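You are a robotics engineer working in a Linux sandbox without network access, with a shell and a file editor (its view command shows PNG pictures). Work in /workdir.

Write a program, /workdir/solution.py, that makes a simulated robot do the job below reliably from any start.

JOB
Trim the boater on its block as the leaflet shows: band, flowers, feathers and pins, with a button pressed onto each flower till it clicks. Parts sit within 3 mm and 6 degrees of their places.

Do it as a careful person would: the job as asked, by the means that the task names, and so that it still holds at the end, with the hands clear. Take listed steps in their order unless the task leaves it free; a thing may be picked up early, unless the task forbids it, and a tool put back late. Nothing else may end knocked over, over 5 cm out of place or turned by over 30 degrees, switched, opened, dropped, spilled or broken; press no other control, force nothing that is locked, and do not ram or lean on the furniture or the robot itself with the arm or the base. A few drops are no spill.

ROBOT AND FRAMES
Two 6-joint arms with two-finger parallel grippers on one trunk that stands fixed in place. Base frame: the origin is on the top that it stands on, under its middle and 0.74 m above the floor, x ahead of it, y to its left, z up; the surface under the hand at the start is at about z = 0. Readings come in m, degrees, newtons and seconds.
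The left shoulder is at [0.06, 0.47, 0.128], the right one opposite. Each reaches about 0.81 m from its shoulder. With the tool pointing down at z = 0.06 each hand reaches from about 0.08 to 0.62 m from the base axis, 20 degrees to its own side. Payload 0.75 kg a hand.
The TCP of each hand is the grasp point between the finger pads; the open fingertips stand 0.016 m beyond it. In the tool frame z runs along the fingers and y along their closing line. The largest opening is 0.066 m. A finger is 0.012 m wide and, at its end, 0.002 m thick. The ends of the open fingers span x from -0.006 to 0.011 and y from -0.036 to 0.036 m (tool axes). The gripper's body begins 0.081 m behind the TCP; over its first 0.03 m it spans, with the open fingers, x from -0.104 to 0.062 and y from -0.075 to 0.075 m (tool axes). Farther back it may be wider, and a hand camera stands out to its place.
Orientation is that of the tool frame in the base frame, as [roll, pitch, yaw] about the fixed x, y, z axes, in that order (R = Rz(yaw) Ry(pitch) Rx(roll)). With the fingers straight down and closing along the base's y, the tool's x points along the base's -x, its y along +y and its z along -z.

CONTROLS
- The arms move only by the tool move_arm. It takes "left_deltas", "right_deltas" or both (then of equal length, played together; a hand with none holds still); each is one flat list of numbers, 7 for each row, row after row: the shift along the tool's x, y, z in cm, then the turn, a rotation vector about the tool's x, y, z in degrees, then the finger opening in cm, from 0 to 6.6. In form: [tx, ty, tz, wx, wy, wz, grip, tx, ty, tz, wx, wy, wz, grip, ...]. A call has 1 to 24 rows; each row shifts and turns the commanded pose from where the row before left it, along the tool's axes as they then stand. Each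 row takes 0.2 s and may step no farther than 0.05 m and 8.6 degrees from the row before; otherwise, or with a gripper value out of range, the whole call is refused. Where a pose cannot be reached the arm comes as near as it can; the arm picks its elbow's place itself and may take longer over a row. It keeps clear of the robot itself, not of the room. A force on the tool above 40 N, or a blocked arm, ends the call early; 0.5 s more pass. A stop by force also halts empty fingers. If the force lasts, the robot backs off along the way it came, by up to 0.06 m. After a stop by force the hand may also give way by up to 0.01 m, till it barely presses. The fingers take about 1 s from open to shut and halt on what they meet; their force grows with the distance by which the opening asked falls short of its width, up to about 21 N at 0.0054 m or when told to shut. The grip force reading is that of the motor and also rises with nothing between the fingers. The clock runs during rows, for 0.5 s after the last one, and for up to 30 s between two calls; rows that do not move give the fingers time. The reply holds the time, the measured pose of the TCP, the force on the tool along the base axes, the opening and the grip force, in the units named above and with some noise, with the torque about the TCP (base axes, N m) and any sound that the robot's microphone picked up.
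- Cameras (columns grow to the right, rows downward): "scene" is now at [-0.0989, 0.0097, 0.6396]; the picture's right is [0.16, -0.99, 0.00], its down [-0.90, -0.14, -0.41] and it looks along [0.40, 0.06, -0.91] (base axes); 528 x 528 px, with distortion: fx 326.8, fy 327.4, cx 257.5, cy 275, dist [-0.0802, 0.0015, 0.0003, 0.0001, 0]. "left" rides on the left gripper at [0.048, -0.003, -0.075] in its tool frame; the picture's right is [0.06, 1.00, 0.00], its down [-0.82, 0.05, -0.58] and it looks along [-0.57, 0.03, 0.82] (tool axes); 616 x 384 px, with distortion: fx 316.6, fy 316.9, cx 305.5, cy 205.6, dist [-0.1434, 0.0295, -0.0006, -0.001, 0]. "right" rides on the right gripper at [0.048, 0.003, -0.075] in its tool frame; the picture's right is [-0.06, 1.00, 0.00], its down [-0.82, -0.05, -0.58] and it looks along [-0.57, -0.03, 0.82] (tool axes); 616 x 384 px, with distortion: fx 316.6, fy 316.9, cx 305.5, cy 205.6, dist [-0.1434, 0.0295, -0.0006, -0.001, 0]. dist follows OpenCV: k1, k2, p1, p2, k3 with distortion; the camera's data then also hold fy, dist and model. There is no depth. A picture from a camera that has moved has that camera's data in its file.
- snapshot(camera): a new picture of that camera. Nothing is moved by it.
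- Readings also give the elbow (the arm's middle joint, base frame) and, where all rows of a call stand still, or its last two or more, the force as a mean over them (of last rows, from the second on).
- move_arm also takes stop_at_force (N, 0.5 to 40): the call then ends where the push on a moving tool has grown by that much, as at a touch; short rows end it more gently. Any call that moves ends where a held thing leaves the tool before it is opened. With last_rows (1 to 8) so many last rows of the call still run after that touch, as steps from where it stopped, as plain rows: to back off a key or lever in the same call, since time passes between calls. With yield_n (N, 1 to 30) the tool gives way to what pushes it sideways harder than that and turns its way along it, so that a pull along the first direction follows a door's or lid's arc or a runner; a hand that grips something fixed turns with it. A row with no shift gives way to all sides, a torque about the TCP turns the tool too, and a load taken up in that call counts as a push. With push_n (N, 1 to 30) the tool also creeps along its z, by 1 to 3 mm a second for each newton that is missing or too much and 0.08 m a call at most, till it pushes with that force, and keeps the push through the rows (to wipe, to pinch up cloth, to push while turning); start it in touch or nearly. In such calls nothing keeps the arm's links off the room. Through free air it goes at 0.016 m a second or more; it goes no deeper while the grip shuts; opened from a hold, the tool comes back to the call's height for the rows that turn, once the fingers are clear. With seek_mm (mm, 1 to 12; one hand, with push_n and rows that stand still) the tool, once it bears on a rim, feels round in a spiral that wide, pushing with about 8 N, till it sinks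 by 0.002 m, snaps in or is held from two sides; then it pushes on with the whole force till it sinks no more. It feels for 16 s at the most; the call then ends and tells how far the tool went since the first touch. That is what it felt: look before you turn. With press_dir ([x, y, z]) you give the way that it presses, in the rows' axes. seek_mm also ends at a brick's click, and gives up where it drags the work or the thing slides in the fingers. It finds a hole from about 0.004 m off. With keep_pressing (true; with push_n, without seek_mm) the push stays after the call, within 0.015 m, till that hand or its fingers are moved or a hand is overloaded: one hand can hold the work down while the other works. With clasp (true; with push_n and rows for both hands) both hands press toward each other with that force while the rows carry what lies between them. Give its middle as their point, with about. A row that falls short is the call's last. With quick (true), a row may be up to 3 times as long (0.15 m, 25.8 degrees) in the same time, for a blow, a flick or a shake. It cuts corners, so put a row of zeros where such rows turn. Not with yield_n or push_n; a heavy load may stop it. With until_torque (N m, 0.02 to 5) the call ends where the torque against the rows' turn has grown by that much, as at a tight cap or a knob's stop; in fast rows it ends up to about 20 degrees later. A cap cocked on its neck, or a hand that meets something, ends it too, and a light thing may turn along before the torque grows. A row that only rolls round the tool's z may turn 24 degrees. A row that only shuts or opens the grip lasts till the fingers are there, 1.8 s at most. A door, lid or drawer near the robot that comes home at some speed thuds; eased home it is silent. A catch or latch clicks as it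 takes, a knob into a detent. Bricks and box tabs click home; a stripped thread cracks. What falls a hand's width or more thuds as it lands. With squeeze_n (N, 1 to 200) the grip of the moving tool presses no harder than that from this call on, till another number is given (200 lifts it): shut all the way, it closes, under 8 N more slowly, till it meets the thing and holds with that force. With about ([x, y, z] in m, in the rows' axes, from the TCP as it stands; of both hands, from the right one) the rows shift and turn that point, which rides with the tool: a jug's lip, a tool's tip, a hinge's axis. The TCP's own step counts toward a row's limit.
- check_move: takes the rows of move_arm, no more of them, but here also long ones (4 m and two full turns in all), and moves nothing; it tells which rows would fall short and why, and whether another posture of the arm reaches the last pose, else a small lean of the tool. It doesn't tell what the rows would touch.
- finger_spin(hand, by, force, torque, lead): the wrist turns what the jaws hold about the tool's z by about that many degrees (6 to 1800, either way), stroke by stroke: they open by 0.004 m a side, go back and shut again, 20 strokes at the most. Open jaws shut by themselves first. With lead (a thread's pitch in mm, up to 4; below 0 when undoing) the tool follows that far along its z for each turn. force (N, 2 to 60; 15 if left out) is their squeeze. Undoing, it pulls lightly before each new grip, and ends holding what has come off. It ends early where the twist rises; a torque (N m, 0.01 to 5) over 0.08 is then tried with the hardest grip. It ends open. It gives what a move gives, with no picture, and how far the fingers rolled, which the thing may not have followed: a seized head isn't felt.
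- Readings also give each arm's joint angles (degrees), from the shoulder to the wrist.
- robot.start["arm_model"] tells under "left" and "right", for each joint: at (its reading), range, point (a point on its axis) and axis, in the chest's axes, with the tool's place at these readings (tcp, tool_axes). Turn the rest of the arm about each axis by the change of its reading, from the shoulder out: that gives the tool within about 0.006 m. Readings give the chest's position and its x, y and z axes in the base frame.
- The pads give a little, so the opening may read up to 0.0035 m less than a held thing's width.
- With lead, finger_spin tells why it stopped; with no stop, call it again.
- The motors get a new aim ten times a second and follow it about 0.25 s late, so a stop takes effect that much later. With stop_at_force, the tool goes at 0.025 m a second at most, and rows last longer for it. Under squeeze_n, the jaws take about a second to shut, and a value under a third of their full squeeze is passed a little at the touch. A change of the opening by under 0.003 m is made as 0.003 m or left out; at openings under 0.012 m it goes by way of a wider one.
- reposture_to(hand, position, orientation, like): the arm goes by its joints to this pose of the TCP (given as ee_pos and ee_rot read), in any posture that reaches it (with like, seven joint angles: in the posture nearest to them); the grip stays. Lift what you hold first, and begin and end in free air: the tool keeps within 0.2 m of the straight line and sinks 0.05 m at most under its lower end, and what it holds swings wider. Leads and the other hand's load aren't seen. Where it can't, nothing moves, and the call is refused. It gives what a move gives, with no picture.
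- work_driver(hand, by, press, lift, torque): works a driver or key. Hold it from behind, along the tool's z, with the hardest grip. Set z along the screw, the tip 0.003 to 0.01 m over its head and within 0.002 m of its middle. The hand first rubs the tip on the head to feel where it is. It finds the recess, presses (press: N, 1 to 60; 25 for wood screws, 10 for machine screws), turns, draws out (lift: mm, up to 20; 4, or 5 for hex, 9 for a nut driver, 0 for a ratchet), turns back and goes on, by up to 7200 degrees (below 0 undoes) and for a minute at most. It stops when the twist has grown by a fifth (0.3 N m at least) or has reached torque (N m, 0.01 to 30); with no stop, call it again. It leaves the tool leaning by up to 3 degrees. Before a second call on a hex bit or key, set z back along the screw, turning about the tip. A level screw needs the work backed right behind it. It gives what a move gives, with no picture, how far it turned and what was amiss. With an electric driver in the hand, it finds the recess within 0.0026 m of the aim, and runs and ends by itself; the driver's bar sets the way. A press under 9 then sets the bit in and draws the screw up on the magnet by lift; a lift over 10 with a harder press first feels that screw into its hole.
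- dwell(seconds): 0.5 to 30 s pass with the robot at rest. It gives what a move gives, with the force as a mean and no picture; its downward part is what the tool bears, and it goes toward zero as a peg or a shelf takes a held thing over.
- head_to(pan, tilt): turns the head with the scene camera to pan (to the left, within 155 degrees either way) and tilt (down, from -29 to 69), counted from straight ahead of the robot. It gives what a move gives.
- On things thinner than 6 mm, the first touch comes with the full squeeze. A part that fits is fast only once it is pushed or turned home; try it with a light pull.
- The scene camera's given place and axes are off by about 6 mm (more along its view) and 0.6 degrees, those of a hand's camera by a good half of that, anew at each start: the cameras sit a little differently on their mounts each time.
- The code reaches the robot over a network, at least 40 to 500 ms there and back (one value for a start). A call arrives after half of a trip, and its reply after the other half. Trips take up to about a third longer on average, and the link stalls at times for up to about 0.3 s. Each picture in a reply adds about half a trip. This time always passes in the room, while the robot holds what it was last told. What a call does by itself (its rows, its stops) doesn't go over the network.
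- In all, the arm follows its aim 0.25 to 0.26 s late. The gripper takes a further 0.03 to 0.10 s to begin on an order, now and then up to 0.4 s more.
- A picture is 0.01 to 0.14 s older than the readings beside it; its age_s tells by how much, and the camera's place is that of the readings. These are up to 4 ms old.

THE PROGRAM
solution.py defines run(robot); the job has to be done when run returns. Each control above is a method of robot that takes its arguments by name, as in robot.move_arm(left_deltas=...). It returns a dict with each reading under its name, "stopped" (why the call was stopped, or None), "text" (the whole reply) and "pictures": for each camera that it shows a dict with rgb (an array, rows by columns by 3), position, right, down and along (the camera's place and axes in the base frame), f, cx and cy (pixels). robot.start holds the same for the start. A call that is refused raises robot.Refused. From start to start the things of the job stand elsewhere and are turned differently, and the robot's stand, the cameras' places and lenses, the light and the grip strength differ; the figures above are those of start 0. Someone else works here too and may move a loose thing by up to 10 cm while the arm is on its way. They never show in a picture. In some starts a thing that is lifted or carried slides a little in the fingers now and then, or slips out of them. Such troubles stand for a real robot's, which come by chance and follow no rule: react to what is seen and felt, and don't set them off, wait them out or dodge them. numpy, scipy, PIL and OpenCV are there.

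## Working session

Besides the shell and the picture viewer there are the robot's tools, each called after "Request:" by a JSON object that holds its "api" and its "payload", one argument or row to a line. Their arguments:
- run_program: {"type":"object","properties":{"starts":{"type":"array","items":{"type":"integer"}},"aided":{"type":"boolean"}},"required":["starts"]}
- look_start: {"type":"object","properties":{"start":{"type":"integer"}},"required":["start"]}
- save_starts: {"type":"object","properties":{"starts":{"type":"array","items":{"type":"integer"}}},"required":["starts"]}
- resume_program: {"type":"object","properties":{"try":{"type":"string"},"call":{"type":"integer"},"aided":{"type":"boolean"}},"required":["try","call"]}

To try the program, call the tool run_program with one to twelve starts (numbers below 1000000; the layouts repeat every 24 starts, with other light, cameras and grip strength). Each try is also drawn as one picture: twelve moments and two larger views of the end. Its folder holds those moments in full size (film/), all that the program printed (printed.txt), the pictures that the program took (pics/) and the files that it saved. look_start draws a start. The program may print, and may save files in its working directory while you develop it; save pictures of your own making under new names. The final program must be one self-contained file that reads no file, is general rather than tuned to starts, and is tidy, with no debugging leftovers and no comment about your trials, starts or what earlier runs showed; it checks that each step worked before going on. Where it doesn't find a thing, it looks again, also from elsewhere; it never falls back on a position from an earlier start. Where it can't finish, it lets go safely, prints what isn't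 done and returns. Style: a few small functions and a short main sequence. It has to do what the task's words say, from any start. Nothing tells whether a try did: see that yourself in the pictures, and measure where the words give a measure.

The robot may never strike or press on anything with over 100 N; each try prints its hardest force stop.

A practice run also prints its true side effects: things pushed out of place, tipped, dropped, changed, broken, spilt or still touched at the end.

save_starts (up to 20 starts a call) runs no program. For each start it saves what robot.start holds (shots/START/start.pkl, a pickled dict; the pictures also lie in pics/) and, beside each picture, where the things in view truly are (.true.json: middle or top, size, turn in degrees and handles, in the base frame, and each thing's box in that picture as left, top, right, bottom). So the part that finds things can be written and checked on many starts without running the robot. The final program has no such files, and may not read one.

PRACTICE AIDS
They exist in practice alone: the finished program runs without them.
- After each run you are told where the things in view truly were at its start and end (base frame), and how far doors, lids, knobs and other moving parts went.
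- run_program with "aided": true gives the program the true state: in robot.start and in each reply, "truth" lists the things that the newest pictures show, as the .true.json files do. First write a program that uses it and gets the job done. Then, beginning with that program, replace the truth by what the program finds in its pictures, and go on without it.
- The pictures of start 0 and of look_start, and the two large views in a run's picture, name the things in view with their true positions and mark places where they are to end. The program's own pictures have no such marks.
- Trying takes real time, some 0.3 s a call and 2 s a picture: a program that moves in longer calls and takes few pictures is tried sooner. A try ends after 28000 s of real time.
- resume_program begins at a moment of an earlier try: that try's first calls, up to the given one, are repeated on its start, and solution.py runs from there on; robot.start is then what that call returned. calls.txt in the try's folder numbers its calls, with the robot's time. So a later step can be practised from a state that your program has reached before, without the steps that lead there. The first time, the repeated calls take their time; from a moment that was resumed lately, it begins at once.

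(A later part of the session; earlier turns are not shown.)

```bash
cd /workdir && cat src/c_shapes.py src/d_arm.py
```

```text
# ---------------------------------------------------------------- shapes

def oval(a, b, z, x=0.0, y=0.0):
    t = np.linspace(0, 2 * np.pi, int(10 * np.sqrt(max(a, b))) + 4, endpoint=False)
    return np.c_[x + a * np.cos(t), y + b * np.sin(t), np.full(len(t), z)]


def drum(a, b, bottom, top):
    return np.vstack([oval(a, b, bottom), oval(a, b, top)])


def lathe(*profile, x=0.0, y=0.0):
    """A round piece from pairs of radius and height."""
    return np.vstack([oval(r, r, z, x, y) for r, z in profile])


def block(x, y, z, pitch=1e3):
    """A grid of points that fills the box with these ranges."""
    axes = [np.linspace(a, b, int(abs(b - a) / pitch) + 2) for a, b in (x, y, z)]
    return np.unique(np.stack(np.meshgrid(*axes), -1).reshape(-1, 3), axis=0)


def petals(at, radius, turned, *heights):
    angles = np.radians(np.arange(0, 360, 60) + turned)
    return [oval(0.85 * at, 0.85 * at, heights[0])] + [
        lathe(*((radius, z) for z in heights), x=at * np.cos(a), y=at * np.sin(a)) for a in angles]


def vane(*stations):
    """A stretch of a feather, from pairs of half width and height; it curves toward y."""
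    return np.array([(x, 1.5 + (z - 25) / 47 + ((z - 25) / 42) ** 2 + y, z)
                     for w, z in stations for x in (w, -w) for y in (1.05, -1.05)])


def squashed(shape, direction, ratio):
    S = np.eye(3) + (ratio - 1) * np.outer(direction, direction)
    return [layer._replace(pieces=[piece @ S for piece in layer.pieces]) for layer in shape]


class Solid:
    """A convex obstacle, the hull of some points."""

    def __init__(self, points):
        faces = np.unique(ConvexHull(points).equations[:, :3].round(1), axis=0)
        normals = np.vstack([faces, np.delete(block((-1, 1), (-1, 1), (-1, 1), 2), 13, 0)])
        self.points, self.normals = points, normals / norm(normals, axis=1, keepdims=True)
        self.offsets = (points @ self.normals.T).max(0)
        self.middle = (points.min(0) + points.max(0)) / 2
        self.radius = norm(points - self.middle, axis=1).max()

    def distance(self, points):
        return (points @ self.normals.T - self.offsets).max(-1)


def solids(*clouds):
    return [Solid(cloud) for cloud in clouds]


BRIGHT, DARK, NOT_BLUE = (1 / 3,) * 3, (-1 / 3,) * 3, (0, 0, -1)

# The hat's frame lies on the table, x away from the robot. Each flower's colour names its peg.
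BRIM_TOP, PEG_TOP, CROWN_TOP = 25.0, 44.3, 88.0
PEGS = {'red': (-60.6, 88.3), 'yellow': (-95.7, 34.2), 'pink': (-95.7, -34.2), 'blue': (-60.6, -88.3)}
CROWN = np.vstack([oval(70, 80, BRIM_TOP), oval(68, 78, 82), oval(65, 75, CROWN_TOP)])
HAT_SOLIDS = solids(drum(127, 137, 21, BRIM_TOP - 1), drum(115, 125, 0, 21), CROWN,
                    *(lathe((3, BRIM_TOP), (3, PEG_TOP), x=x, y=y) for x, y in PEGS.values()))

# The band's x points at its bow. Pins and feathers have their origin where they rest on a rim.
BAND_TOP = 26.0
BOW_TUBES, PLAIN_TUBES = ([(x, y, BAND_TOP) for y in (19, -19)] for x in (95.1, -95.1))
BOW, LUGS = block((82, 108), (-33, 33), (0, BAND_TOP)), block((-101, -82), (-25, 25), (0, BAND_TOP))
BAND = [Layer(DARK, [oval(3.75, 3.75, z, x, y) for x, y, z in BOW_TUBES + PLAIN_TUBES]),
        Layer(ANY, [oval(5.6, 5.6, z, x, y) for x, y, z in BOW_TUBES + PLAIN_TUBES]),
        Layer(HIDES, [BOW, LUGS]),
        Layer(BRIGHT, [oval(81.9, 71.8, 25.3), oval(81.9, 71.8, 0)], hole=True),
        Layer(DARK, [drum(84.8, 74.6, 0, 25.3)])]
FLOWER_TOP, BUTTON_TOP = 11.0, 14.0
FLOWER = [Layer(DARK, [oval(3.1, 3.1, FLOWER_TOP)]), Layer(ANY, petals(10.2, 5.6, 0, FLOWER_TOP)),
          Layer(ANY, petals(13.7, 8, 30, 8.1)), Layer(ANY, petals(14.8, 8.6, 0, 4, 0))]
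BUTTON = [Layer(NOT_BLUE, [lathe((8.3, 0), (9, 2), (9, 8), (8, 11.5), (4, 13.5), (0.5, BUTTON_TOP))])]
SHAFT_LENGTH = 21.0
SHAFT = lathe((1, -SHAFT_LENGTH), (2, -18), (2, 0))
PEARL = lathe(*((7.4 * np.cos(t), 33.2 + 8.4 * np.sin(t)) for t in np.linspace(-1.4, 1.4, 11)))
PIN = [Layer(ANY, [PEARL]), Layer(NOT_BLUE, [lathe((2.9, 0), (2.9, 28)), lathe((4.9, 0), (4.9, 2.6))]),
       Layer(ANY, [SHAFT])]
FERRULE = lathe((5.1, 0), (5.1, 19.8), (2.5, 24.2))
VANE = [vane((0.4, 25), (4.7, 31), (8.2, 37), (11.5, 49), (12.3, 62)),
        vane((12.3, 62), (10.4, 78), (5.8, 93), (1, 103))]
PLUMES = {colour: [Layer(DARK, [FERRULE]), Layer(tint, VANE), Layer(ANY, [SHAFT])]
          for colour, tint in (('green', (-0.5, 1, -0.5)), ('purple', (0.5, -1, 0.5)))}

# The holder's x points from its feathers to its pins.
HOLDER_TOP = 28.0
HOLES = {'green feather': -75, 'purple feather': -25, 'first pin': 25, 'second pin': 75}
HOLDER_BLOCK = block((-100, 100), (-25, 25), (0, HOLDER_TOP))
HOLDER = [Layer((1.5, -1, -0.5), [HOLDER_BLOCK])]

# A leaflet stands on an easel, whose frame lies at the board's foot; the board leans toward x.
EASEL_WIDTH, EASEL_DEPTH = 420.0, 193.0
BOARD = apply(turn('y', 30), block((-2, 2), (-210, 210), (0, 306)))
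FOOT = block((0, EASEL_DEPTH), (-210, 210), (0, 3))
RIBS = [np.array([[x, y + dy, z] for x, z in ((0, 0), (185, 0), (110, 190)) for dy in (-4, 4)]) for y in (-127, 127)]
EASEL = [Layer(ANY, [BOARD, FOOT])]
EASEL_SOLIDS = solids(BOARD, FOOT, *RIBS)


def hat_shape(bare_pegs):
    pegs = [lathe((2.4, BRIM_TOP), (2.4, PEG_TOP - 2.4), (1.7, PEG_TOP - 0.7), (0.3, PEG_TOP), x=x, y=y)
            for x, y in bare_pegs]
    return [Layer(HIDES, [CROWN]), Layer(NOT_BLUE, pegs), Layer((1, 0, 0), [oval(125.1, 135, BRIM_TOP)])]


# The gripper in the tool's frame. A finger's y counts outward from its pad.
PADS = shift(3, 0, 10)
FINGER_TIP = np.array([[13.9, 16.7, -16], [8.14, 0.13, 16.4], [-1.85, -0.12, 15.3], [-13.4, 3.1, -16]])
FINGER_ROOT = np.array([FINGER_TIP[0], FINGER_TIP[3], [14, 0, -16], [18, 24, -30], [25, 26, -60],
                        [25, 0, -60], [-24, 3, -45]])
FINGER_SLICES = [block((np.interp(z, (-80, -16, 16), (-25, -13.5, -2.5)), np.interp(z, (-80, -16, 16), (25, 14, 8.5))),
                       (0, np.interp(z, (-80, -30, -16, 16), (26, 24, 17, 2))), (z, z), 14)
                 for z in (16, 8, 0, -8, -16, -28, -42, -58, -74)]
FINGER = np.vstack(FINGER_SLICES)
HOUSING = [block((-32, 32), (-75, 75), (-111, -81), 26), block((-104, -32), (-38, 38), (-140, -96), 26),
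           block((35, 64), (-22, 22), (-110, -66), 23), block((-35, 35), (-35, 35), (-230, -140), 46)]
FINGER_SOLIDS, HAND_SOLIDS = solids(np.vstack(FINGER_SLICES[:5]), np.vstack(FINGER_SLICES[4:])), solids(*HOUSING)
FOREARM_SOLIDS = solids(block((-40, 340), (-40, 40), (-40, 40)))
UPPER_ARM_SOLIDS = solids(block((-100, 0), (-40, 40), (-300, 40)))
STAND_SOLIDS = solids(drum(48, 48, 0, 30), block((-28, 28), (-28, 28), (0, 700)), block((-130, 0), (-30, 30), (500, 700)), *(
    piece + [60, y, 0] for y in (470, -470) for piece in (drum(100, 100, 0, 22), drum(55, 55, 0, 190))))


def finger_frames(width):
    return [np.diag([1.0, sign, 1, 1]) @ shift(0, width / 2) for sign in (1, -1)]


def both_fingers(points, width):
    return [apply(T, points) for T in finger_frames(width)]


def finger_shape(width):
    return [Layer(HIDES, both_fingers(FINGER_ROOT, width)), Layer(DARK, both_fingers(FINGER_TIP, width))]


# ---------------------------------------------------------------- things and arms

class Trouble(Exception):
    """A step did not work out; it may be tried again."""


FAR = 60.0


def gaps_to(bodies, points):
    """Distance, up to FAR, from points to the nearest of these pairs of pose and solids."""
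    flat = points.reshape(-1, 3)
    gaps, squares = np.full(len(flat), FAR), (flat * flat).sum(1)
    for T, pieces in bodies:
        for solid in pieces:
            middle = apply(T, [solid.middle])[0]
            near = np.flatnonzero(squares - flat @ (2 * middle) < (solid.radius + FAR) ** 2 - middle @ middle)
            if len(near):
                gaps[near] = np.minimum(gaps[near], solid.distance(apply(inv(T), flat[near])))
    return gaps.reshape(points.shape[:-1])


def hand_bodies(T, width):
    return [(T, HAND_SOLIDS)] + [(T @ F, FINGER_SOLIDS) for F in finger_frames(width)]


def hand_points(width):
    return np.vstack(HOUSING + both_fingers(FINGER, width))


class Thing:
    """Something with a believed pose: on the table, or riding on a carrier (an arm or a thing)."""

    def __init__(self, cell, name, shape, pieces):
        self.cell, self.belief, self.name, self.shape, self.solids = cell, cell.belief, name, shape, pieces
        self.cloud = np.vstack([s.points[::1 + len(s.points) // 40] for s in pieces])
        self.carrier = self.pivot = self.offset = None
        cell.things[name] = self

    def put(self, T, sigma, carrier=None, pivot=None):
        """Believe it at T in the carrier's frame, give or take sigma about a pivot."""
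        self.carrier, self.pivot = carrier, T if pivot is None else pivot
        self.offset = inv(self.pivot) @ T
        self.belief.fade(self.name, sigma)

    def forget(self):
        self.carrier = self.pivot = None

    def located(self):
        return self.pivot is not None and (not isinstance(self.carrier, Thing) or self.carrier.located())

    def local(self):
        return self.pivot @ from_step(self.belief[self.name]) @ self.offset

    def pose(self):
        return self.carrier.pose() @ self.local() if self.carrier else self.local()

    def look(self):
        """Its shape as it shows now."""
        return self.shape


FRICTION = np.array([0.08, 0.65, 0.38, 0.1, 0.1, 0.1])      # how far each joint trails its command
STIFFNESS = np.array([43, 280, 230, 10, 37, 10]) * 17.45    # N mm per degree
PLAY = (0.5,) * 3 + (0.1,) * 3                              # what the model of an arm's errors leaves over


class Arm:
    """Moves the true tool pose: it undoes the believed errors of the readings and joint friction."""

    def __init__(self, cell, side):
        self.cell, self.belief, self.side = cell, cell.belief, side
        self.belief.fade(side, (2,) * 6 + (6,) * 3 + (3.5,) * 3 + (0.4,) * 3)
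        self.belief.fade(side + ' play', PLAY)
        self.q = None
        self.read()
        self.command, self.opening = links(side, self.q)[1], 66.0
        self.drag, self.sag = np.zeros(6), np.zeros(6)

    def read(self):
        reply = self.cell.reply
        T = shift(*np.multiply(reply[self.side + '_ee_pos'], 1000))
        T[:3, :3] = Rotation.from_euler('xyz', reply[self.side + '_ee_rot'], degrees=True).as_matrix()
        q = joints(self.side, T)
        if self.q is not None:
            self.belief.fade(self.side + ' play', PLAY, np.exp(-norm(q - self.q) / 40))
        self.q, self.width = q, 1000 * reply[self.side + '_gripper_width']

    def pose(self, q=None):
        error = self.belief[self.side]
        tool = links(self.side, (self.q if q is None else q) + error[:6])[1]
        return shift(*error[6:9]) @ tool @ from_step(self.belief[self.side + ' play'])

    def aim(self, T):
        """The joint readings at which the tool truly has the pose T."""
        error = self.belief[self.side]
        return joints(self.side, shift(*-error[6:9]) @ T @ from_step(-self.belief[self.side + ' play'])) - error[:6]

    def mount(self):
        s = SIDE[self.side]
        return (shift(48, -3 * s, -74.7) @ turn('z', 90 - 3.45 * s) @ turn('x', -35.1)
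                @ from_step(self.belief[self.side][9:]))

    def other(self):
        return next(arm for arm in self.cell.arms if arm is not self)

    def load(self):
        return next((t for t in self.cell.things.values() if t.carrier is self), None)

    def bodies(self):
        elbow = links(self.side, self.q)[0]
        return hand_bodies(self.pose(), self.width) + [(elbow, FOREARM_SOLIDS),
                                                       (elbow @ turn('y', 90 - self.q[2]), UPPER_ARM_SOLIDS)]

    def snapshot(self):
        picture = self.cell.robot.snapshot(camera=self.side)['pictures'][self.side]
        fingers = both_fingers(FINGER_TIP, self.width) + both_fingers(FINGER_ROOT, self.width)
        return View(self, picture, lambda: self.pose() @ self.mount(), [apply(inv(self.mount()), p) for p in fingers])

    def send(self, poses, **options):
        """Command these poses, in rows that the robot accepts."""
        rows = []
        for T in poses:
            whole = to_step(inv(self.command) @ T)
            for left in range(int(max(norm(whole[:3]) / 48, norm(whole[3:]) / 8.3)) + 1, 0, -1):
                step = to_step(inv(self.command) @ T) / left
                self.command = self.command @ from_step(step)
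                rows.append([*step[:3] / 10, *step[3:], self.opening / 10])
        for first in range(0, len(rows), 24):
            deltas = [float(v) for row in rows[first:first + 24] for v in row]
            self.cell.note(self.cell.robot.move_arm(**{self.side + '_deltas': deltas}, **options))
            if self.cell.reply['stopped']:
                self.command, self.drag, self.sag = links(self.side, self.q)[1], np.zeros(6), np.zeros(6)
                raise Trouble(f'the {self.side} arm was stopped: {self.cell.reply["stopped"]}')

    def follow(self, path, push=None, rest=2):
        """Take the joints along a path. In free air, learn from where they come to rest; in touch,
        bear down with `push` newtons."""
        poses, before = [], self.q
        tips = place(self.pose(self.q + np.vstack([np.zeros(6), np.eye(6)])) @ PADS)
        strain = (push or 0) * np.degrees(tips[0, 2] - tips[1:, 2]) / STIFFNESS
        for q in path:
            self.drag = np.clip(self.drag + (q - before) / 0.2, -1, 1)
            poses.append(links(self.side, q + self.sag + self.drag * FRICTION + strain)[1])
            before = q
        self.send(poses + poses[-1:] * rest)
        if push is None:
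            self.sag = np.clip(self.sag + before - self.q, -3, 3)

    def line(self, T, pace=10, **options):
        """Move straight to T, by `pace` millimetres a row."""
        start = self.pose()
        step = to_step(inv(start) @ T)
        count = int(max(norm(step[:3]) / pace, norm(step[3:]) / 4)) + 1
        self.follow([self.aim(start @ from_step(step * (k + 1) / count)) for k in range(count)], **options)

    def descend(self, T, tip=place(PADS), within=0.6, slack=0.8, stride=20, along=(0, 0, -1)):
        """Come to T along a downward direction, with the point `tip` of the tool on course, and
        return the height that is left if something resists."""
        goal, along, owed, sag = apply(T, [tip])[0], np.divide(along, -along[2]), 0.0, self.sag
        for _ in range(45):
            at = apply(self.pose(), [tip])[0]
            height = at[2] - goal[2]
            aside = norm((goal - max(height, 0) * along - at)[:2])
            if height < slack and (aside < within or height < -4):
                break
            drop = 0 if height < slack else min(max(height / 2, 3.5), height, stride)
            course = goal - max(height - drop, 0) * along
            if aside > 4 or drop > 6:
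                self.line(shift(*course - goal) @ T, 8)
            else:
                self.steer(at, course, drop * along, to_step(T @ inv(self.pose()))[5])
            owed = max(0, owed + drop + apply(self.pose(), [tip])[0, 2] - at[2])
            within += 0.1 * (not drop)
            if owed > 6 + drop:
                self.sag = sag
                self.line(self.pose(), push=0)
                break
            sag = self.sag if owed < 1 else sag
        return apply(self.pose(), [tip])[0, 2] - goal[2]

    def steer(self, at, course, sink, yaw):
        """Sink a little, and swing the point that is `at` onto its course. The heavy joints stick
        and slip, so they only ever sink, and the swing is left to the wrist."""
        now = self.pose()
        wrist = apply(now, [(0, 0, -HAND)])[0]
        error = course - at - sink - np.cross([0, 0, np.radians(yaw)], at - wrist)
        swing = np.degrees([-error[1], error[0]]) / min((at - wrist)[2], -100)
        self.drag[1:3] *= 1 if sink.any() else 0.7
        self.line(shift(*wrist + sink) @ from_step(0.85 * np.r_[0, 0, 0, swing, yaw]) @ shift(*-wrist) @ now, 3)

    def grip(self, opening, **options):
        self.opening = float(np.clip(opening, 0, 66))
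        self.send([self.command] * 5, **options)

    def points(self, path, width, load=()):
        """For each set of joint angles, points of the hand with its load, and of the forearm's axis."""
        return (apply(self.pose(path), np.vstack([hand_points(width), *load])),
                apply(links(self.side, path)[0], [[x, 0, 0] for x in range(0, 301, 50)]))

    def travel(self, T, gap=20):
        """Go to T through free air, by the joints."""
        held = self.load()
        bodies, load = self.cell.bodies(self, held), [apply(held.local(), held.cloud)] if held else []

        def clearance(path):
            hand, forearm = self.points(path, max(self.width, self.opening), load)
            return np.hstack([gaps_to(bodies, hand), hand[..., 2] - 10, gaps_to(bodies, forearm) - 35]).min(1)

        start, goal = self.q, self.aim(T)
        ends, best, corners = clearance(np.array([start, goal])) - 2, -np.inf, None
        if joint_margin(goal) < -3 or ends[1] < -6:
            raise Trouble(f'the {self.side} arm cannot get there')
        for vias in self.detours(start, goal):
            way = [start, *vias, goal]
            path = np.vstack([self.leg(a, b) for a, b in zip(way, way[1:])])
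            along = np.cumsum(norm(np.diff(place(self.pose(np.vstack([start, path]))), axis=0), axis=1))
            slack = np.clip(np.minimum(along, along[-1] - along) / 70 - 0.5, 0, 1)
            least = np.minimum(np.interp(along, (0, along[-1]), ends) if along[-1] < 70 else
                               np.where(along < along[-1] / 2, *ends), gap)
            spare = (clearance(path) - least - slack * (gap - least)).min()
            if spare > best:
                best, corners = spare, way
            if best > -1:
                break
        if best < -gap / 2:
            raise Trouble(f'the {self.side} arm finds no free way')
        for a, b in zip(corners, corners[1:]):
            path = np.vstack([a, self.leg(a, b, 32, 7)])
            self.follow([*path[1:-1], *(b + share * (path[-2] - b) for share in (0.4, 0.12, 0))], rest=3)
        if norm(place(T - self.pose())) > 20:
            raise Trouble(f'the {self.side} arm did not get there')

    def leg(self, a, b, pace=15, swing=5):
        """Joint angles from a to b, so close that the tool steps no farther than pace and swing."""
        poses = links(self.side, np.linspace(a, b, 9))[1]
        steps = np.array([to_step(T) for T in inv(poses[:-1]) @ poses[1:]])
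        count = int(8 * max(norm(steps[:, :3], axis=1).max() / pace, norm(steps[:, 3:], axis=1).max() / swing)) + 1
        return np.linspace(a, b, count + 1)[1:]

    def detours(self, start, goal):
        """Ever wider ways between two postures: straight, over the top, then at random."""
        yield []
        rng = np.random.default_rng(0)
        for height in (110, 150, 190, 230):
            yield [self.raised(q, height) for q in (start, goal)]
        for spread in np.linspace(0.2, 1, 60):
            height, back = rng.uniform(100, 260), rng.uniform(0, 0.25) * spread
            middle = start + rng.uniform(0.2, 0.8) * (goal - start) + spread * rng.normal(0, (20, 15, 15, 10, 10, 30))
            yield [self.raised(q, height, back) for q in (start, middle, goal)]

    def raised(self, q, height, back=0.0):
        """A posture with the tool at least that high, drawn in by a share `back` or as the reach demands."""
        T = self.pose(q)
        T[2, 3] = max(T[2, 3], height)
        inward = (place(shoulder(self.side)) - place(T)) * [1, 1, 0]
        options = [self.aim(shift(*share * inward) @ T) for share in back + np.arange(0, 0.4, 0.04)]
        best = next((o for o in options if o[2] > 25), options[-1])
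        best[3:] += 360 * np.round((q - best)[3:] / 360)
        return np.clip(best, *JOINT_RANGE.T)

    def park(self):
        home = hand_pose((200, 490 * SIDE[self.side], 260), 0)
        if norm(place(home - self.pose())) > 30:
            self.travel(home)


class Cell:
    """The robot, its two arms and what is known of the things on the table."""

    def __init__(self, robot):
        self.robot, self.reply, self.belief, self.things = robot, robot.start, Belief(), {}
        self.belief.fade('scene', (5, 5, 8, 0.6, 0.6, 0.6))
        self.arms = [Arm(self, side) for side in SIDE]
        self.room, self.doubts, self.clicks, self.bearings = None, [], 0, 1.0

    def __getitem__(self, name):
        return self.things[name]

    def note(self, reply):
        self.reply = reply
        self.clicks += any(sound in str(reply.get('heard')) for sound in ('snap', 'click'))
        for arm in self.arms:
            arm.read()

    def bodies(self, *skip):
        """Poses and solids of the stand, the things and the arms."""
        return ([(np.eye(4), STAND_SOLIDS)]
                + [(t.pose(), t.solids) for t in self.things.values() if t.located() and t not in skip]
                + [body for arm in self.arms if arm not in skip for body in arm.bodies()])

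    def snapshot(self, pan=0, tilt=60):
        """A picture from the head, with both arms out of the way."""
        for arm in self.arms:
            arm.park()
        if norm(np.subtract(self.reply['head pan, tilt'], (pan, tilt))) > 1:
            self.note(self.robot.head_to(pan=pan, tilt=tilt))
        return self.head_view(self.robot.snapshot(camera='scene')['pictures']['scene'])

    def head_view(self, picture):
        T = shift(*np.multiply(picture['position'], 1000))
        T[:3, :3] = np.transpose([picture['right'], picture['down'], picture['along']])
        return View(None, picture, lambda: T @ from_step(self.belief['scene']))

    def see(self, view, thing, least=0.5):
        """Refine the belief with what a view shows of a thing; return the share that was found."""
        bodies = self.bodies(thing, view.camera)

        def hidden(points, eye):
            rays = (eye - points) / norm(eye - points, axis=1, keepdims=True)
            steps = np.r_[2:30:2, 30:160:6][:, None]
            return (gaps_to(bodies, points[:, None] + steps * rays[:, None]) < -0.7).any(1)

        return fit(self.belief, view, thing.look(), thing.pose, least, hidden)

    def match(self, view, thing, guesses, sigma, least=0.5, carrier=None):
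        """Put a thing at the guessed pose from which it fits the view best; return the share found."""
        shares = []
        for T in guesses if len(guesses) > 1 else ():
            thing.put(T, sigma, carrier)
            shares.append(self.see(view, thing, 2))
        thing.put(guesses[np.argmax(shares or [0])], sigma, carrier)
        return self.see(view, thing, least)
```

```bash
cd /workdir && cat src/e_survey.py src/f_parts.py src/g_plan.py
```

```text
# ---------------------------------------------------------------- finding things

PITCH = 2.0
GROUND = np.stack(np.meshgrid(np.arange(-80, 680, PITCH), np.arange(-800, 800, PITCH), indexing='ij'), -1)
IN_REACH = (norm(abs(GROUND) - (60, 470), axis=-1) < 680) & (abs(GROUND[..., 1]) < 560)
# Hue (an angle in the plane of red and blue over green), its leeway and saturation, counted from the table's colour.
HUES = {'red': (-2, 20, 0.35), 'yellow': (-74, 30, 0.13), 'pink': (35, 30, 0.1), 'blue': (114, 22, 0.3),
        'green': (-117, 22, 0.15), 'purple': (56, 22, 0.25), 'gilt': (-62, 22, 0.3), 'straw': (-70, 35, 0.1),
        'wood': (-37, 22, 0.18)}


def stencils(inside, around, reach, yaws=(0,)):
    """For each yaw, two masks in the plan's grid, from conditions on x and y."""
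    x, y = np.meshgrid(*[np.arange(-reach, reach + 1, PITCH)] * 2, indexing='ij')
    turned = {yaw: np.tensordot(turn('z', -yaw)[:2, :2], [x, y], 1) for yaw in yaws}
    return {yaw: [rule(*xy).astype(np.float32) for rule in (inside, around)] for yaw, xy in turned.items()}


def ring(a, b):
    return lambda x, y: (a <= np.hypot(x, y)) & (np.hypot(x, y) <= b)


def frame(inner, outer):
    return lambda x, y: ((abs(x) >= inner[0]) | (abs(y) >= inner[1])) & (abs(x) <= outer[0]) & (abs(y) <= outer[1])


def standing(across, yaw):
    """The spread of a thing that stands on the table."""
    return across, across, 0.2, 0.1, 0.1, yaw


class Survey:
    """Searches one picture for the things on the table, by their colours in a plan view."""

    def __init__(self, cell, view):
        self.cell, self.view = cell, view
        logs = np.log(view.rgb + 12)
        self.tones = np.dstack([logs[..., 0] - logs[..., 1], logs[..., 2] - logs[..., 1], logs.mean(-1)])
        near = (abs(GROUND - (220, 0)) < (200, 420)).all(-1) & (self.plan(self.free(), 0) > 0.9)
        self.tones -= np.median(self.plan(self.tones, 0)[near], 0)

    def plan(self, image, height):
        pixels = self.view.project(np.pad(GROUND, ((0, 0), (0, 0), (0, 1)), constant_values=height))
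        return cv2.remap(image.astype(np.float32), pixels.astype(np.float32), None, cv2.INTER_LINEAR)

    def free(self):
        """The pixels that show nothing which is already known, and are not bleached by the light."""
        mask, back = (self.view.rgb.min(-1) < 235).astype(np.float32), inv(self.view.pose())
        clouds = [apply(back @ T, s.points) for T, pieces in self.cell.bodies(self.view.camera) for s in pieces]
        for cloud in [c[c[:, 2] > 10] for c in clouds if norm(c, axis=1).min() > 140] + list(self.view.covers):
            if len(cloud):
                cv2.fillConvexPoly(mask, cv2.convexHull(self.view.pixels(cloud).round().astype(np.int32)), 0)
        return mask

    def like(self, colour):
        hue, leeway, saturation = HUES[colour]
        off = wrap(np.degrees(np.arctan2(self.tones[..., 1], self.tones[..., 0])) - hue)
        return np.clip(2 * norm(self.tones[..., :2], axis=-1) / saturation - 1, 0, 1) * np.exp(-(off / leeway) ** 4)

    def share(self, image, points):
        pixels = self.view.project(points).astype(np.float32)
        found, shown = (cv2.remap(layer.astype(np.float32), pixels[None], None, cv2.INTER_LINEAR).sum()
                        for layer in (image, np.ones_like(image)))
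        return found / max(shown, 1)

    def spot(self, image, height, masks, least, within=IN_REACH):
        """The pose on the table at which a stencil's inside stands out most from its surround, if it
        does so by `least`. Up to half of it may be hidden."""
        free = self.plan(self.free(), height)
        image, best = self.plan(image, height) * free, None
        doubts = sum(norm(GROUND - point[:2], axis=-1) < 25 for point in self.cell.doubts)
        for yaw, pair in masks.items():
            inside, around = (cv2.filter2D(image, -1, mask, borderType=cv2.BORDER_CONSTANT)
                              / np.maximum(cv2.filter2D(free, -1, mask), mask.sum() / 2) for mask in pair)
            score = (inside - around - 0.25 * doubts) * within
            if score.max() > least:
                least, best = score.max(), shift(*GROUND.reshape(-1, 2)[score.argmax()]) @ turn('z', yaw)
        self.last = least
        return best

    def settle(self, thing, guesses, sigma, least):
        if self.cell.match(self.view, thing, guesses, sigma, least) < least:
            thing.forget()

    def hat(self, thing):
        T = self.spot(self.like('straw'), BRIM_TOP, stencils(ring(0, 122), ring(138, 160), 160), 0.3)
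        if T is not None:
            self.settle(thing, [T], standing(10, 3), 0.5)

    def easel(self, thing):
        """An easel close behind the hat: its white front edge first, then its outline along that line."""
        def support(T):
            edges = outline(self.view, EASEL, inv(self.view.pose()) @ T)
            if not len(edges.points) or any(abs(T[1, 3] - y) < EASEL_WIDTH - 10 for y in taken):
                return -np.inf
            sides = (self.view.colours(self.view.pixels(edges.points)[None] + k * edges.normals) for k in (-2, 2))
            return np.clip(contrast(*sides, np.array(BRIGHT)) / 0.2 - 0.3, -0.7, 0.7).sum()

        taken = [t.pose()[1, 3] for t in self.cell.things.values() if t.shape is EASEL and t.located()]
        behind = abs(GROUND[..., 0] - self.cell['hat'].pose()[0, 3] - 140) < 70
        behind &= (abs(GROUND[..., 1:] - taken) > EASEL_WIDTH - 40).all(-1)
        brighter = cv2.filter2D(self.tones[..., 2], -1, np.array([[1], [1], [0], [-1], [-1]]) / 2)
        line = stencils(frame((0, 0), (2, 210)), frame((8, 210), (8, 230)), 230, np.arange(-6, 7, 1.5))
        T = self.spot(np.clip(brighter / 0.2, 0, 1), 2, line, 0.4, behind)
        if T is not None:
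            ways = np.eye(4), shift(EASEL_DEPTH) @ turn('z', 180)
            T = max((T @ shift(0, y) @ way for y in range(-180, 181, 6) for way in ways), key=support)
            self.last2 = support(T)
            self.cell.match(self.view, thing, [T], standing(5, 1.5))

    def holder(self, thing):
        oblong = stencils(frame((0, 0), (100, 30)), frame((110, 44), (124, 58)), 138, range(0, 180, 10))
        T = self.spot(self.like('wood'), HOLDER_TOP / 2, oblong, 0.55)
        if T is not None:
            def plumes(H):
                return sum(self.share(self.like(name.split()[0]), apply(H @ shift(x, 0, HOLDER_TOP), block(
                    (-12, 12), (3, 3), (45, 85), 4))) for name, x in HOLES.items() if 'feather' in name)
            self.settle(thing, [max(T, T @ turn('z', 180), key=plumes)], standing(5, 5), 0.4)

    def band(self, thing):
        dark = np.clip(-self.tones[..., 2] / 0.5 - 1, 0, 1)
        hoop = stencils(ring(72, 88), lambda x, y: ring(40, 60)(x, y) | ring(100, 110)(x, y), 110)
        T = self.spot(dark, BAND_TOP / 2, hoop, 0.25, IN_REACH & (self.plan(self.free(), 0) > 0.5))
        if T is not None:
            red = self.like('red')
            T = max((T @ turn('z', yaw) for yaw in range(0, 360, 5)),
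                    key=lambda B: self.share(red, apply(B, block((88, 110), (-36, 36), (12, 24), 4))))
            self.settle(thing, [T @ turn('z', yaw) for yaw in (-8, 0, 8)], standing(5, 6), 0.4)

    def flower(self, thing):
        T = self.spot(self.like(thing.name.split()[0]), 7, stencils(ring(0, 19), ring(27, 35), 36), 0.45)
        if T is not None:
            self.cell.match(self.view, thing, [T @ turn('z', yaw) for yaw in (0, 20, 40)], standing(3, 15))

    def button(self, thing):
        T = self.spot(self.like('gilt'), 7, stencils(ring(0, 8), ring(14, 20), 20), 0.55)
        if T is not None:
            thing.put(T, standing(4, 0.1))

    def room(self):
        """For each place in the plan, the distance to the nearest unknown thing."""
        strange = self.plan((norm(self.tones[..., :2], axis=-1) > 0.12) * self.free(), 12) > 0.5
        strange = cv2.morphologyEx(strange.astype(np.uint8), cv2.MORPH_OPEN, np.ones((7, 7)))
        return PITCH * cv2.distanceTransform(1 - strange, cv2.DIST_L2, 3)


def clutter_gaps(cell, points):
    """Distance from points to the unknown things on the table, which are taken to be low."""
    i, j = np.moveaxis(np.clip((points[..., :2] - GROUND[0, 0]) / PITCH, 0, np.subtract(cell.room.shape, 1)), -1, 0)
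    return np.hypot(cell.room[i.astype(int), j.astype(int)], np.maximum(points[..., 2] - 25, 0))
# ---------------------------------------------------------------- parts and how to hold them

# A grip is the tool's pose in the part's frame, where the part is `width` thick. Only a grip that
# `sets` is sure enough for putting the part in its place.
Grip = namedtuple('Grip', 'tool cost opening width squeeze sets', defaults=[200, True])
# A part looks the same after each `period` of yaw (0 if it is round). Its `tip` meets its place
# when it is still `entry` above it, and it may end `leeway` degrees off. `search` finds it on the table.
Kind = namedtuple('Kind', 'shape solids grips period tip entry leeway search')


def pinch(point, yaw, tilt=0, roll=0):
    return hand_pose(point, yaw, tilt, roll) @ inv(PADS)


def low_pinches(*jaws):
    """Grips on a flat thing, with the fingertips just off the ground. Those that lean most reach
    under the brim."""
    leans = (0, 0, 0), (15, 0, 0), (30, 0, 0), (42, 0, 0), (42, 0, 3), (15, 180, 0), (30, 180, 0)
    return [Grip(pinch((-short, 0, 1.5 + 7.8 * np.cos(np.radians(tilt - 40))), 0, tilt, roll),
                 (tilt / 30) ** 2 + roll / 180 + short / 2, *jaws) for tilt, roll, short in leans]


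BAND_GRIPS = [Grip(pinch((-95.1, 0, 14), 0, tilt, roll), abs(tilt) / 12 + roll / 90, 64, 48, sets=not roll)
              for tilt in (-15, 0, 15, 30) for roll in (0, 180)]
PIN_GRIPS = [Grip(pinch((0, 0, 33), 0, tilt), tilt / 30, 28, 14.5) for tilt in (0, 12, 25)]
VANE_GRIPS = [Grip(shift(0, 2.7, 68) @ turn('x', -4) @ pinch((0, 0, 0), yaw, tilt), 0, 24, 6.3, 10, False)
              for yaw in (0, 180) for tilt in (15, 30, 45, 55)]
FERRULE_GRIPS = [Grip(pinch((0, 0, 12), yaw, tilt), 0, 22, 10, 4)
                 for yaw in (-120, -90, -60, 45, 90, 105, 120) for tilt in (50, 60)]
KINDS = {
    'band': Kind(BAND, solids(drum(85, 75, 0, BAND_TOP), BOW, LUGS), BAND_GRIPS, 360, 0, CROWN_TOP - BRIM_TOP, 1.5,
                 Survey.band),
    'flower': Kind(FLOWER, solids(lathe((23, 0), (23, 5), (15, FLOWER_TOP))), low_pinches(54, 44.7, 3), 60, 0,
                   PEG_TOP - BRIM_TOP, 4, Survey.flower),
    'button': Kind(BUTTON, solids(*BUTTON[0].pieces), low_pinches(28, 18), 0, 0,
                   PEG_TOP - BRIM_TOP - FLOWER_TOP, 20, Survey.button),
    'pin': Kind(PIN, solids(PEARL, lathe((4, 0), (3, 28)), SHAFT), PIN_GRIPS, 0, -SHAFT_LENGTH, SHAFT_LENGTH, 6, None),
    'feather': Kind(None, solids(FERRULE, np.vstack(VANE), SHAFT), VANE_GRIPS + FERRULE_GRIPS, 360, -SHAFT_LENGTH,
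                    SHAFT_LENGTH, 3, None)}


class Part(Thing):
    """A thing that belongs at the pose `spot` on its `seat`."""

    def __init__(self, cell, name, seat, spot):
        self.kind = KINDS[name.split()[-1]]
        super().__init__(cell, name, self.kind.shape or PLUMES[name.split()[0]], self.kind.solids)
        self.seat, self.spot, self.grip, self.troubles, self.settings = seat, spot, None, 0, 0
        self.turns = turn('z', np.arange(0, 360, self.kind.period or 30))

    def goal(self):
        return self.seat.pose() @ self.spot

    def holder(self):
        return self.carrier if isinstance(self.carrier, Arm) else None

    def look(self):
        """Felt and feathers are squashed by the fingers."""
        if self.holder() and self.grip.squeeze < 200:
            return squashed(self.shape, self.local()[1, :3], np.clip((self.carrier.width + 1) / self.grip.width, 0.6, 1))
        return self.shape

    def spread(self, sigma):
        """A picture tells nothing of how a button is turned."""
        return sigma * np.where(np.arange(6) < 3, 1, 0.05 if self.kind is KINDS['button'] else 1)

    def sits(self):
        """Whether it is in its place, with a margin for what the cameras cannot tell."""
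        if self.carrier is not self.seat:
            return False
        off = inv(self.goal()) @ self.pose()
        yaw = wrap(heading(off), self.kind.period) if self.kind.period else 0
        angle = np.hypot(yaw, np.degrees(np.arccos(min(off[2, 2], 1))))
        return norm(place(off)) < 2.8 and angle < self.kind.leeway + 0.5 * (self.settings - 1)


def leaflet(cell):
    """The things of the job, and its parts in the order of the leaflet's steps."""
    hat = Thing(cell, 'hat', hat_shape(PEGS.values()), HAT_SOLIDS)
    holder = Thing(cell, 'holder', HOLDER, solids(HOLDER_BLOCK))
    for number in range(3):
        Thing(cell, f'easel {number}', EASEL, EASEL_SOLIDS)
    band = Part(cell, 'band', hat, shift(0, 0, BRIM_TOP) @ turn('z', -90))
    flowers = [Part(cell, f'{colour} flower', hat, shift(*peg, BRIM_TOP) @ turn('z', 30)) for colour, peg in PEGS.items()]
    buttons = [Part(cell, f'{colour} flower\'s button', hat, shift(*peg, BRIM_TOP + FLOWER_TOP + 1))
               for colour, peg in PEGS.items()]
    pins = [Part(cell, name, band, shift(*tube)) for name, tube in zip(('first pin', 'second pin'), PLAIN_TUBES)]
    feathers = [Part(cell, name, band, shift(*tube) @ turn('z', 90))
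                for name, tube in zip(('green feather', 'purple feather'), BOW_TUBES[::-1])]
    for part in pins + feathers:
        part.put(shift(HOLES[part.name], 0, HOLDER_TOP), (1, 1, 0.3, 2, 2, 2), holder)
    return [band, *flowers, *buttons, *pins, *feathers]
# ---------------------------------------------------------------- choosing poses

STANDOFF, DETOUR, HOPELESS = 70, 5, 60
Choice = namedtuple('Choice', 'cost arm grip tool')


def strain(arm, poses, width, bodies):
    """What each of these tool poses costs an arm, for lack of reach or of room."""
    q = arm.aim(poses.reshape(-1, 4, 4))
    margin = joint_margin(q)
    cost, able = np.full(len(q), np.inf), margin > 2
    if able.any():
        hand, forearm = arm.points(q[able], width)
        scale = 1 + np.maximum(-hand_points(width)[:, 2], 0) / 50
        table = hand[..., 2] + 8
        gaps = np.hstack([np.minimum(gaps_to(bodies, hand), table) / scale, (gaps_to(bodies, forearm) - 35) / 4])
        clutter = (clutter_gaps(arm.cell, hand) / scale).min(1)
        cost[able] = (np.maximum(25 - margin[able], 0) / 10) ** 2 + (np.maximum(5 - gaps.min(1), 0) / 1.8) ** 2
        cost[able] += np.maximum(6 - clutter, 0) + norm(q[able] - arm.q, axis=1) / 200
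    return cost.reshape(poses.shape[:-2])


def access(arm, part, grip, tools, rise, *skip):
    """What it costs to hold a part at each of these tool poses, to come there and to leave. A part
    comes out of a seat by a `rise`, and off the table along the fingers."""
    bodies = arm.cell.bodies(*arm.cell.arms, part, *skip)
    back = [tools @ shift(0, 0, -way) for way in (0, 12, 30, STANDOFF)]
    up = [shift(0, 0, way) @ tools for way in (rise / 2, rise + 30) if rise]
    cost = strain(arm, np.array(back + up), grip.opening, bodies).max(0) + grip.cost
    if not rise:
        cloud = apply(np.array(back[1:3]) @ inv(grip.tool), part.cloud)
        cost += 2 * np.maximum(1 - gaps_to(bodies, cloud).min((0, 2)), 0)
    return cost


def ways_to_hold(part, T, rise, arms, grips, jitter=0):
    """For each arm and grip, the best way to hold a part that has the pose T."""
    choices = []
    for arm in arms:
        for grip in grips:
            tools = part.turns @ grip.tool
            costs = access(arm, part, grip, T @ tools, rise) + jitter * np.random.rand(len(tools))
            choices.append(Choice(costs.min(), arm, grip, tools[costs.argmin()]))
    return choices


def cheapest(choices, what):
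    best = min(choices, key=lambda choice: choice.cost, default=None)
    if best is None or best.cost > HOPELESS:
        raise Trouble(f'there is no way to {what}')
    return best


def ways_to_set(part):
    choices = ways_to_hold(part, part.goal(), part.kind.entry, part.cell.arms, part.kind.grips)
    return [choice if choice.grip.sets else choice._replace(cost=np.inf) for choice in choices]


def crowding(one, other):
    """What it costs to have both hands on a part, with these grips."""
    tools = np.array([other.tool @ shift(0, 0, -way) for way in (0, STANDOFF / 2, STANDOFF)])
    gap = gaps_to(hand_bodies(one.tool, one.opening), apply(tools, hand_points(other.opening))).min()
    return (max(25 - gap, 0) / 4) ** 2


def onward(part, settings):
    """For each arm and grip, the cost of getting the part to its place from there: at once, or
    after it was taken anew. A part that can stand is set down for that, the others are handed over."""
    def anew(way, other):
        if part.kind.tip:
            return crowding(way.grip, other.grip) if other.arm is not way.arm else np.inf
        return 0

    able = [other for other in settings if other.cost < HOPELESS]
    return [min([way.cost] + [DETOUR + other.cost + anew(way, other) for other in able]) for way in settings]


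def choose_grip(part, rest):
    rise = part.kind.entry if part.carrier else 0
    choices = ways_to_hold(part, part.pose(), rise, part.cell.arms, part.kind.grips, 2 * part.troubles)
    return cheapest([c._replace(cost=c.cost + more) for c, more in zip(choices, rest)], f'take the {part.name}')


def choose_relay(arm, part):
    """A free place on the table where this arm can leave a part for a better grip."""
    cell, yaws = part.cell, turn('z', np.arange(0, part.kind.period or 1, 60))
    spots = np.array([shift(*point) @ yaw for point in block((70, 400), (-210, 360), (0, 0), 30) for yaw in yaws])
    cloud = apply(spots, part.cloud)
    room = np.minimum(gaps_to(cell.bodies(*cell.arms, part), cloud), clutter_gaps(cell, cloud)).min(1)
    costs = norm(place(spots) - (130, 0, 0), axis=1) / 50 + (np.maximum(35 - room, 0) / 8) ** 2
    best, choices = cheapest(ways_to_set(part), f'set the {part.name}'), []
    for k in np.argsort(costs)[:10]:
        leave, take = (ways_to_hold(part, spots[k], 0, [a], [g])[0] for a, g in ((arm, part.grip), best[1:3]))
        choices.append(leave._replace(cost=costs[k] + leave.cost + take.cost, tool=spots[k] @ leave.tool))
    return cheapest(choices, f'set the {part.name} down').tool @ inv(part.grip.tool)


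def choose_meeting(giver, part):
    """Where to hold out a part, and the other hand's grip on it."""
    taker, bodies, choices = giver.other(), part.cell.bodies(*part.cell.arms, part), []
    places = np.array([shift(x, y, z) @ turn('z', yaw) for x in (150, 200, 250) for y in (-60, 0, 60)
                       for z in (130, 170) for yaw in range(0, 360, 15)])
    held = inv(part.local())
    giving = strain(giver, np.array([places @ held @ shift(0, 0, -way) for way in (0, STANDOFF)]), 24, bodies).max(0)
    for way in ways_to_set(part):
        if way.arm is taker and way.cost < HOPELESS:
            tools = np.array([way.grip.tool @ shift(0, 0, -back) for back in (0, STANDOFF)])
            costs = giving + strain(taker, places @ tools[:, None], way.grip.opening, bodies).max(0)
            cost = costs.min() + way.cost + crowding(part.grip, way.grip)
            choices.append(Choice(cost, taker, way.grip, places[costs.argmin()]))
    return cheapest(choices, f'hand the {part.name} over')


def vantages(point, distance, yaws, tilts):
    """Tool poses whose camera sees a point past the fingertips."""
    ahead = np.array([48, 0, -75]) + distance * np.array([-0.34, 0, 0.94])
    return np.array([hand_pose(point, yaw, tilt) @ shift(*-ahead) for yaw in yaws for tilt in tilts])


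def view_from(arms, point, distance, yaw=None, tilt=15):
    """Take a picture of a point with a hand camera, about from that side and with that lean."""
    cell, choices = arms[0].cell, []
    yaws, tilts = np.arange(-180, 180, 20), np.arange(0, 46, 15)
    poses = vantages(point, distance, yaws, tilts)
    wish = (abs(wrap(yaws - (yaws if yaw is None else yaw)))[:, None] / 20 + abs(tilts - tilt) / 15).ravel()
    for arm in arms:
        bodies = cell.bodies(*cell.arms)
        costs = wish + 5 * strain(arm, shift(0, 0, -20) @ poses, 66, bodies)
        choices.append(Choice(costs.min(), arm, None, poses[costs.argmin()]))
    _, arm, _, T = cheapest(choices, 'look there')
    arm.other().park()
    arm.opening = 66
    arm.travel(T, 30)
    return arm.snapshot()
```

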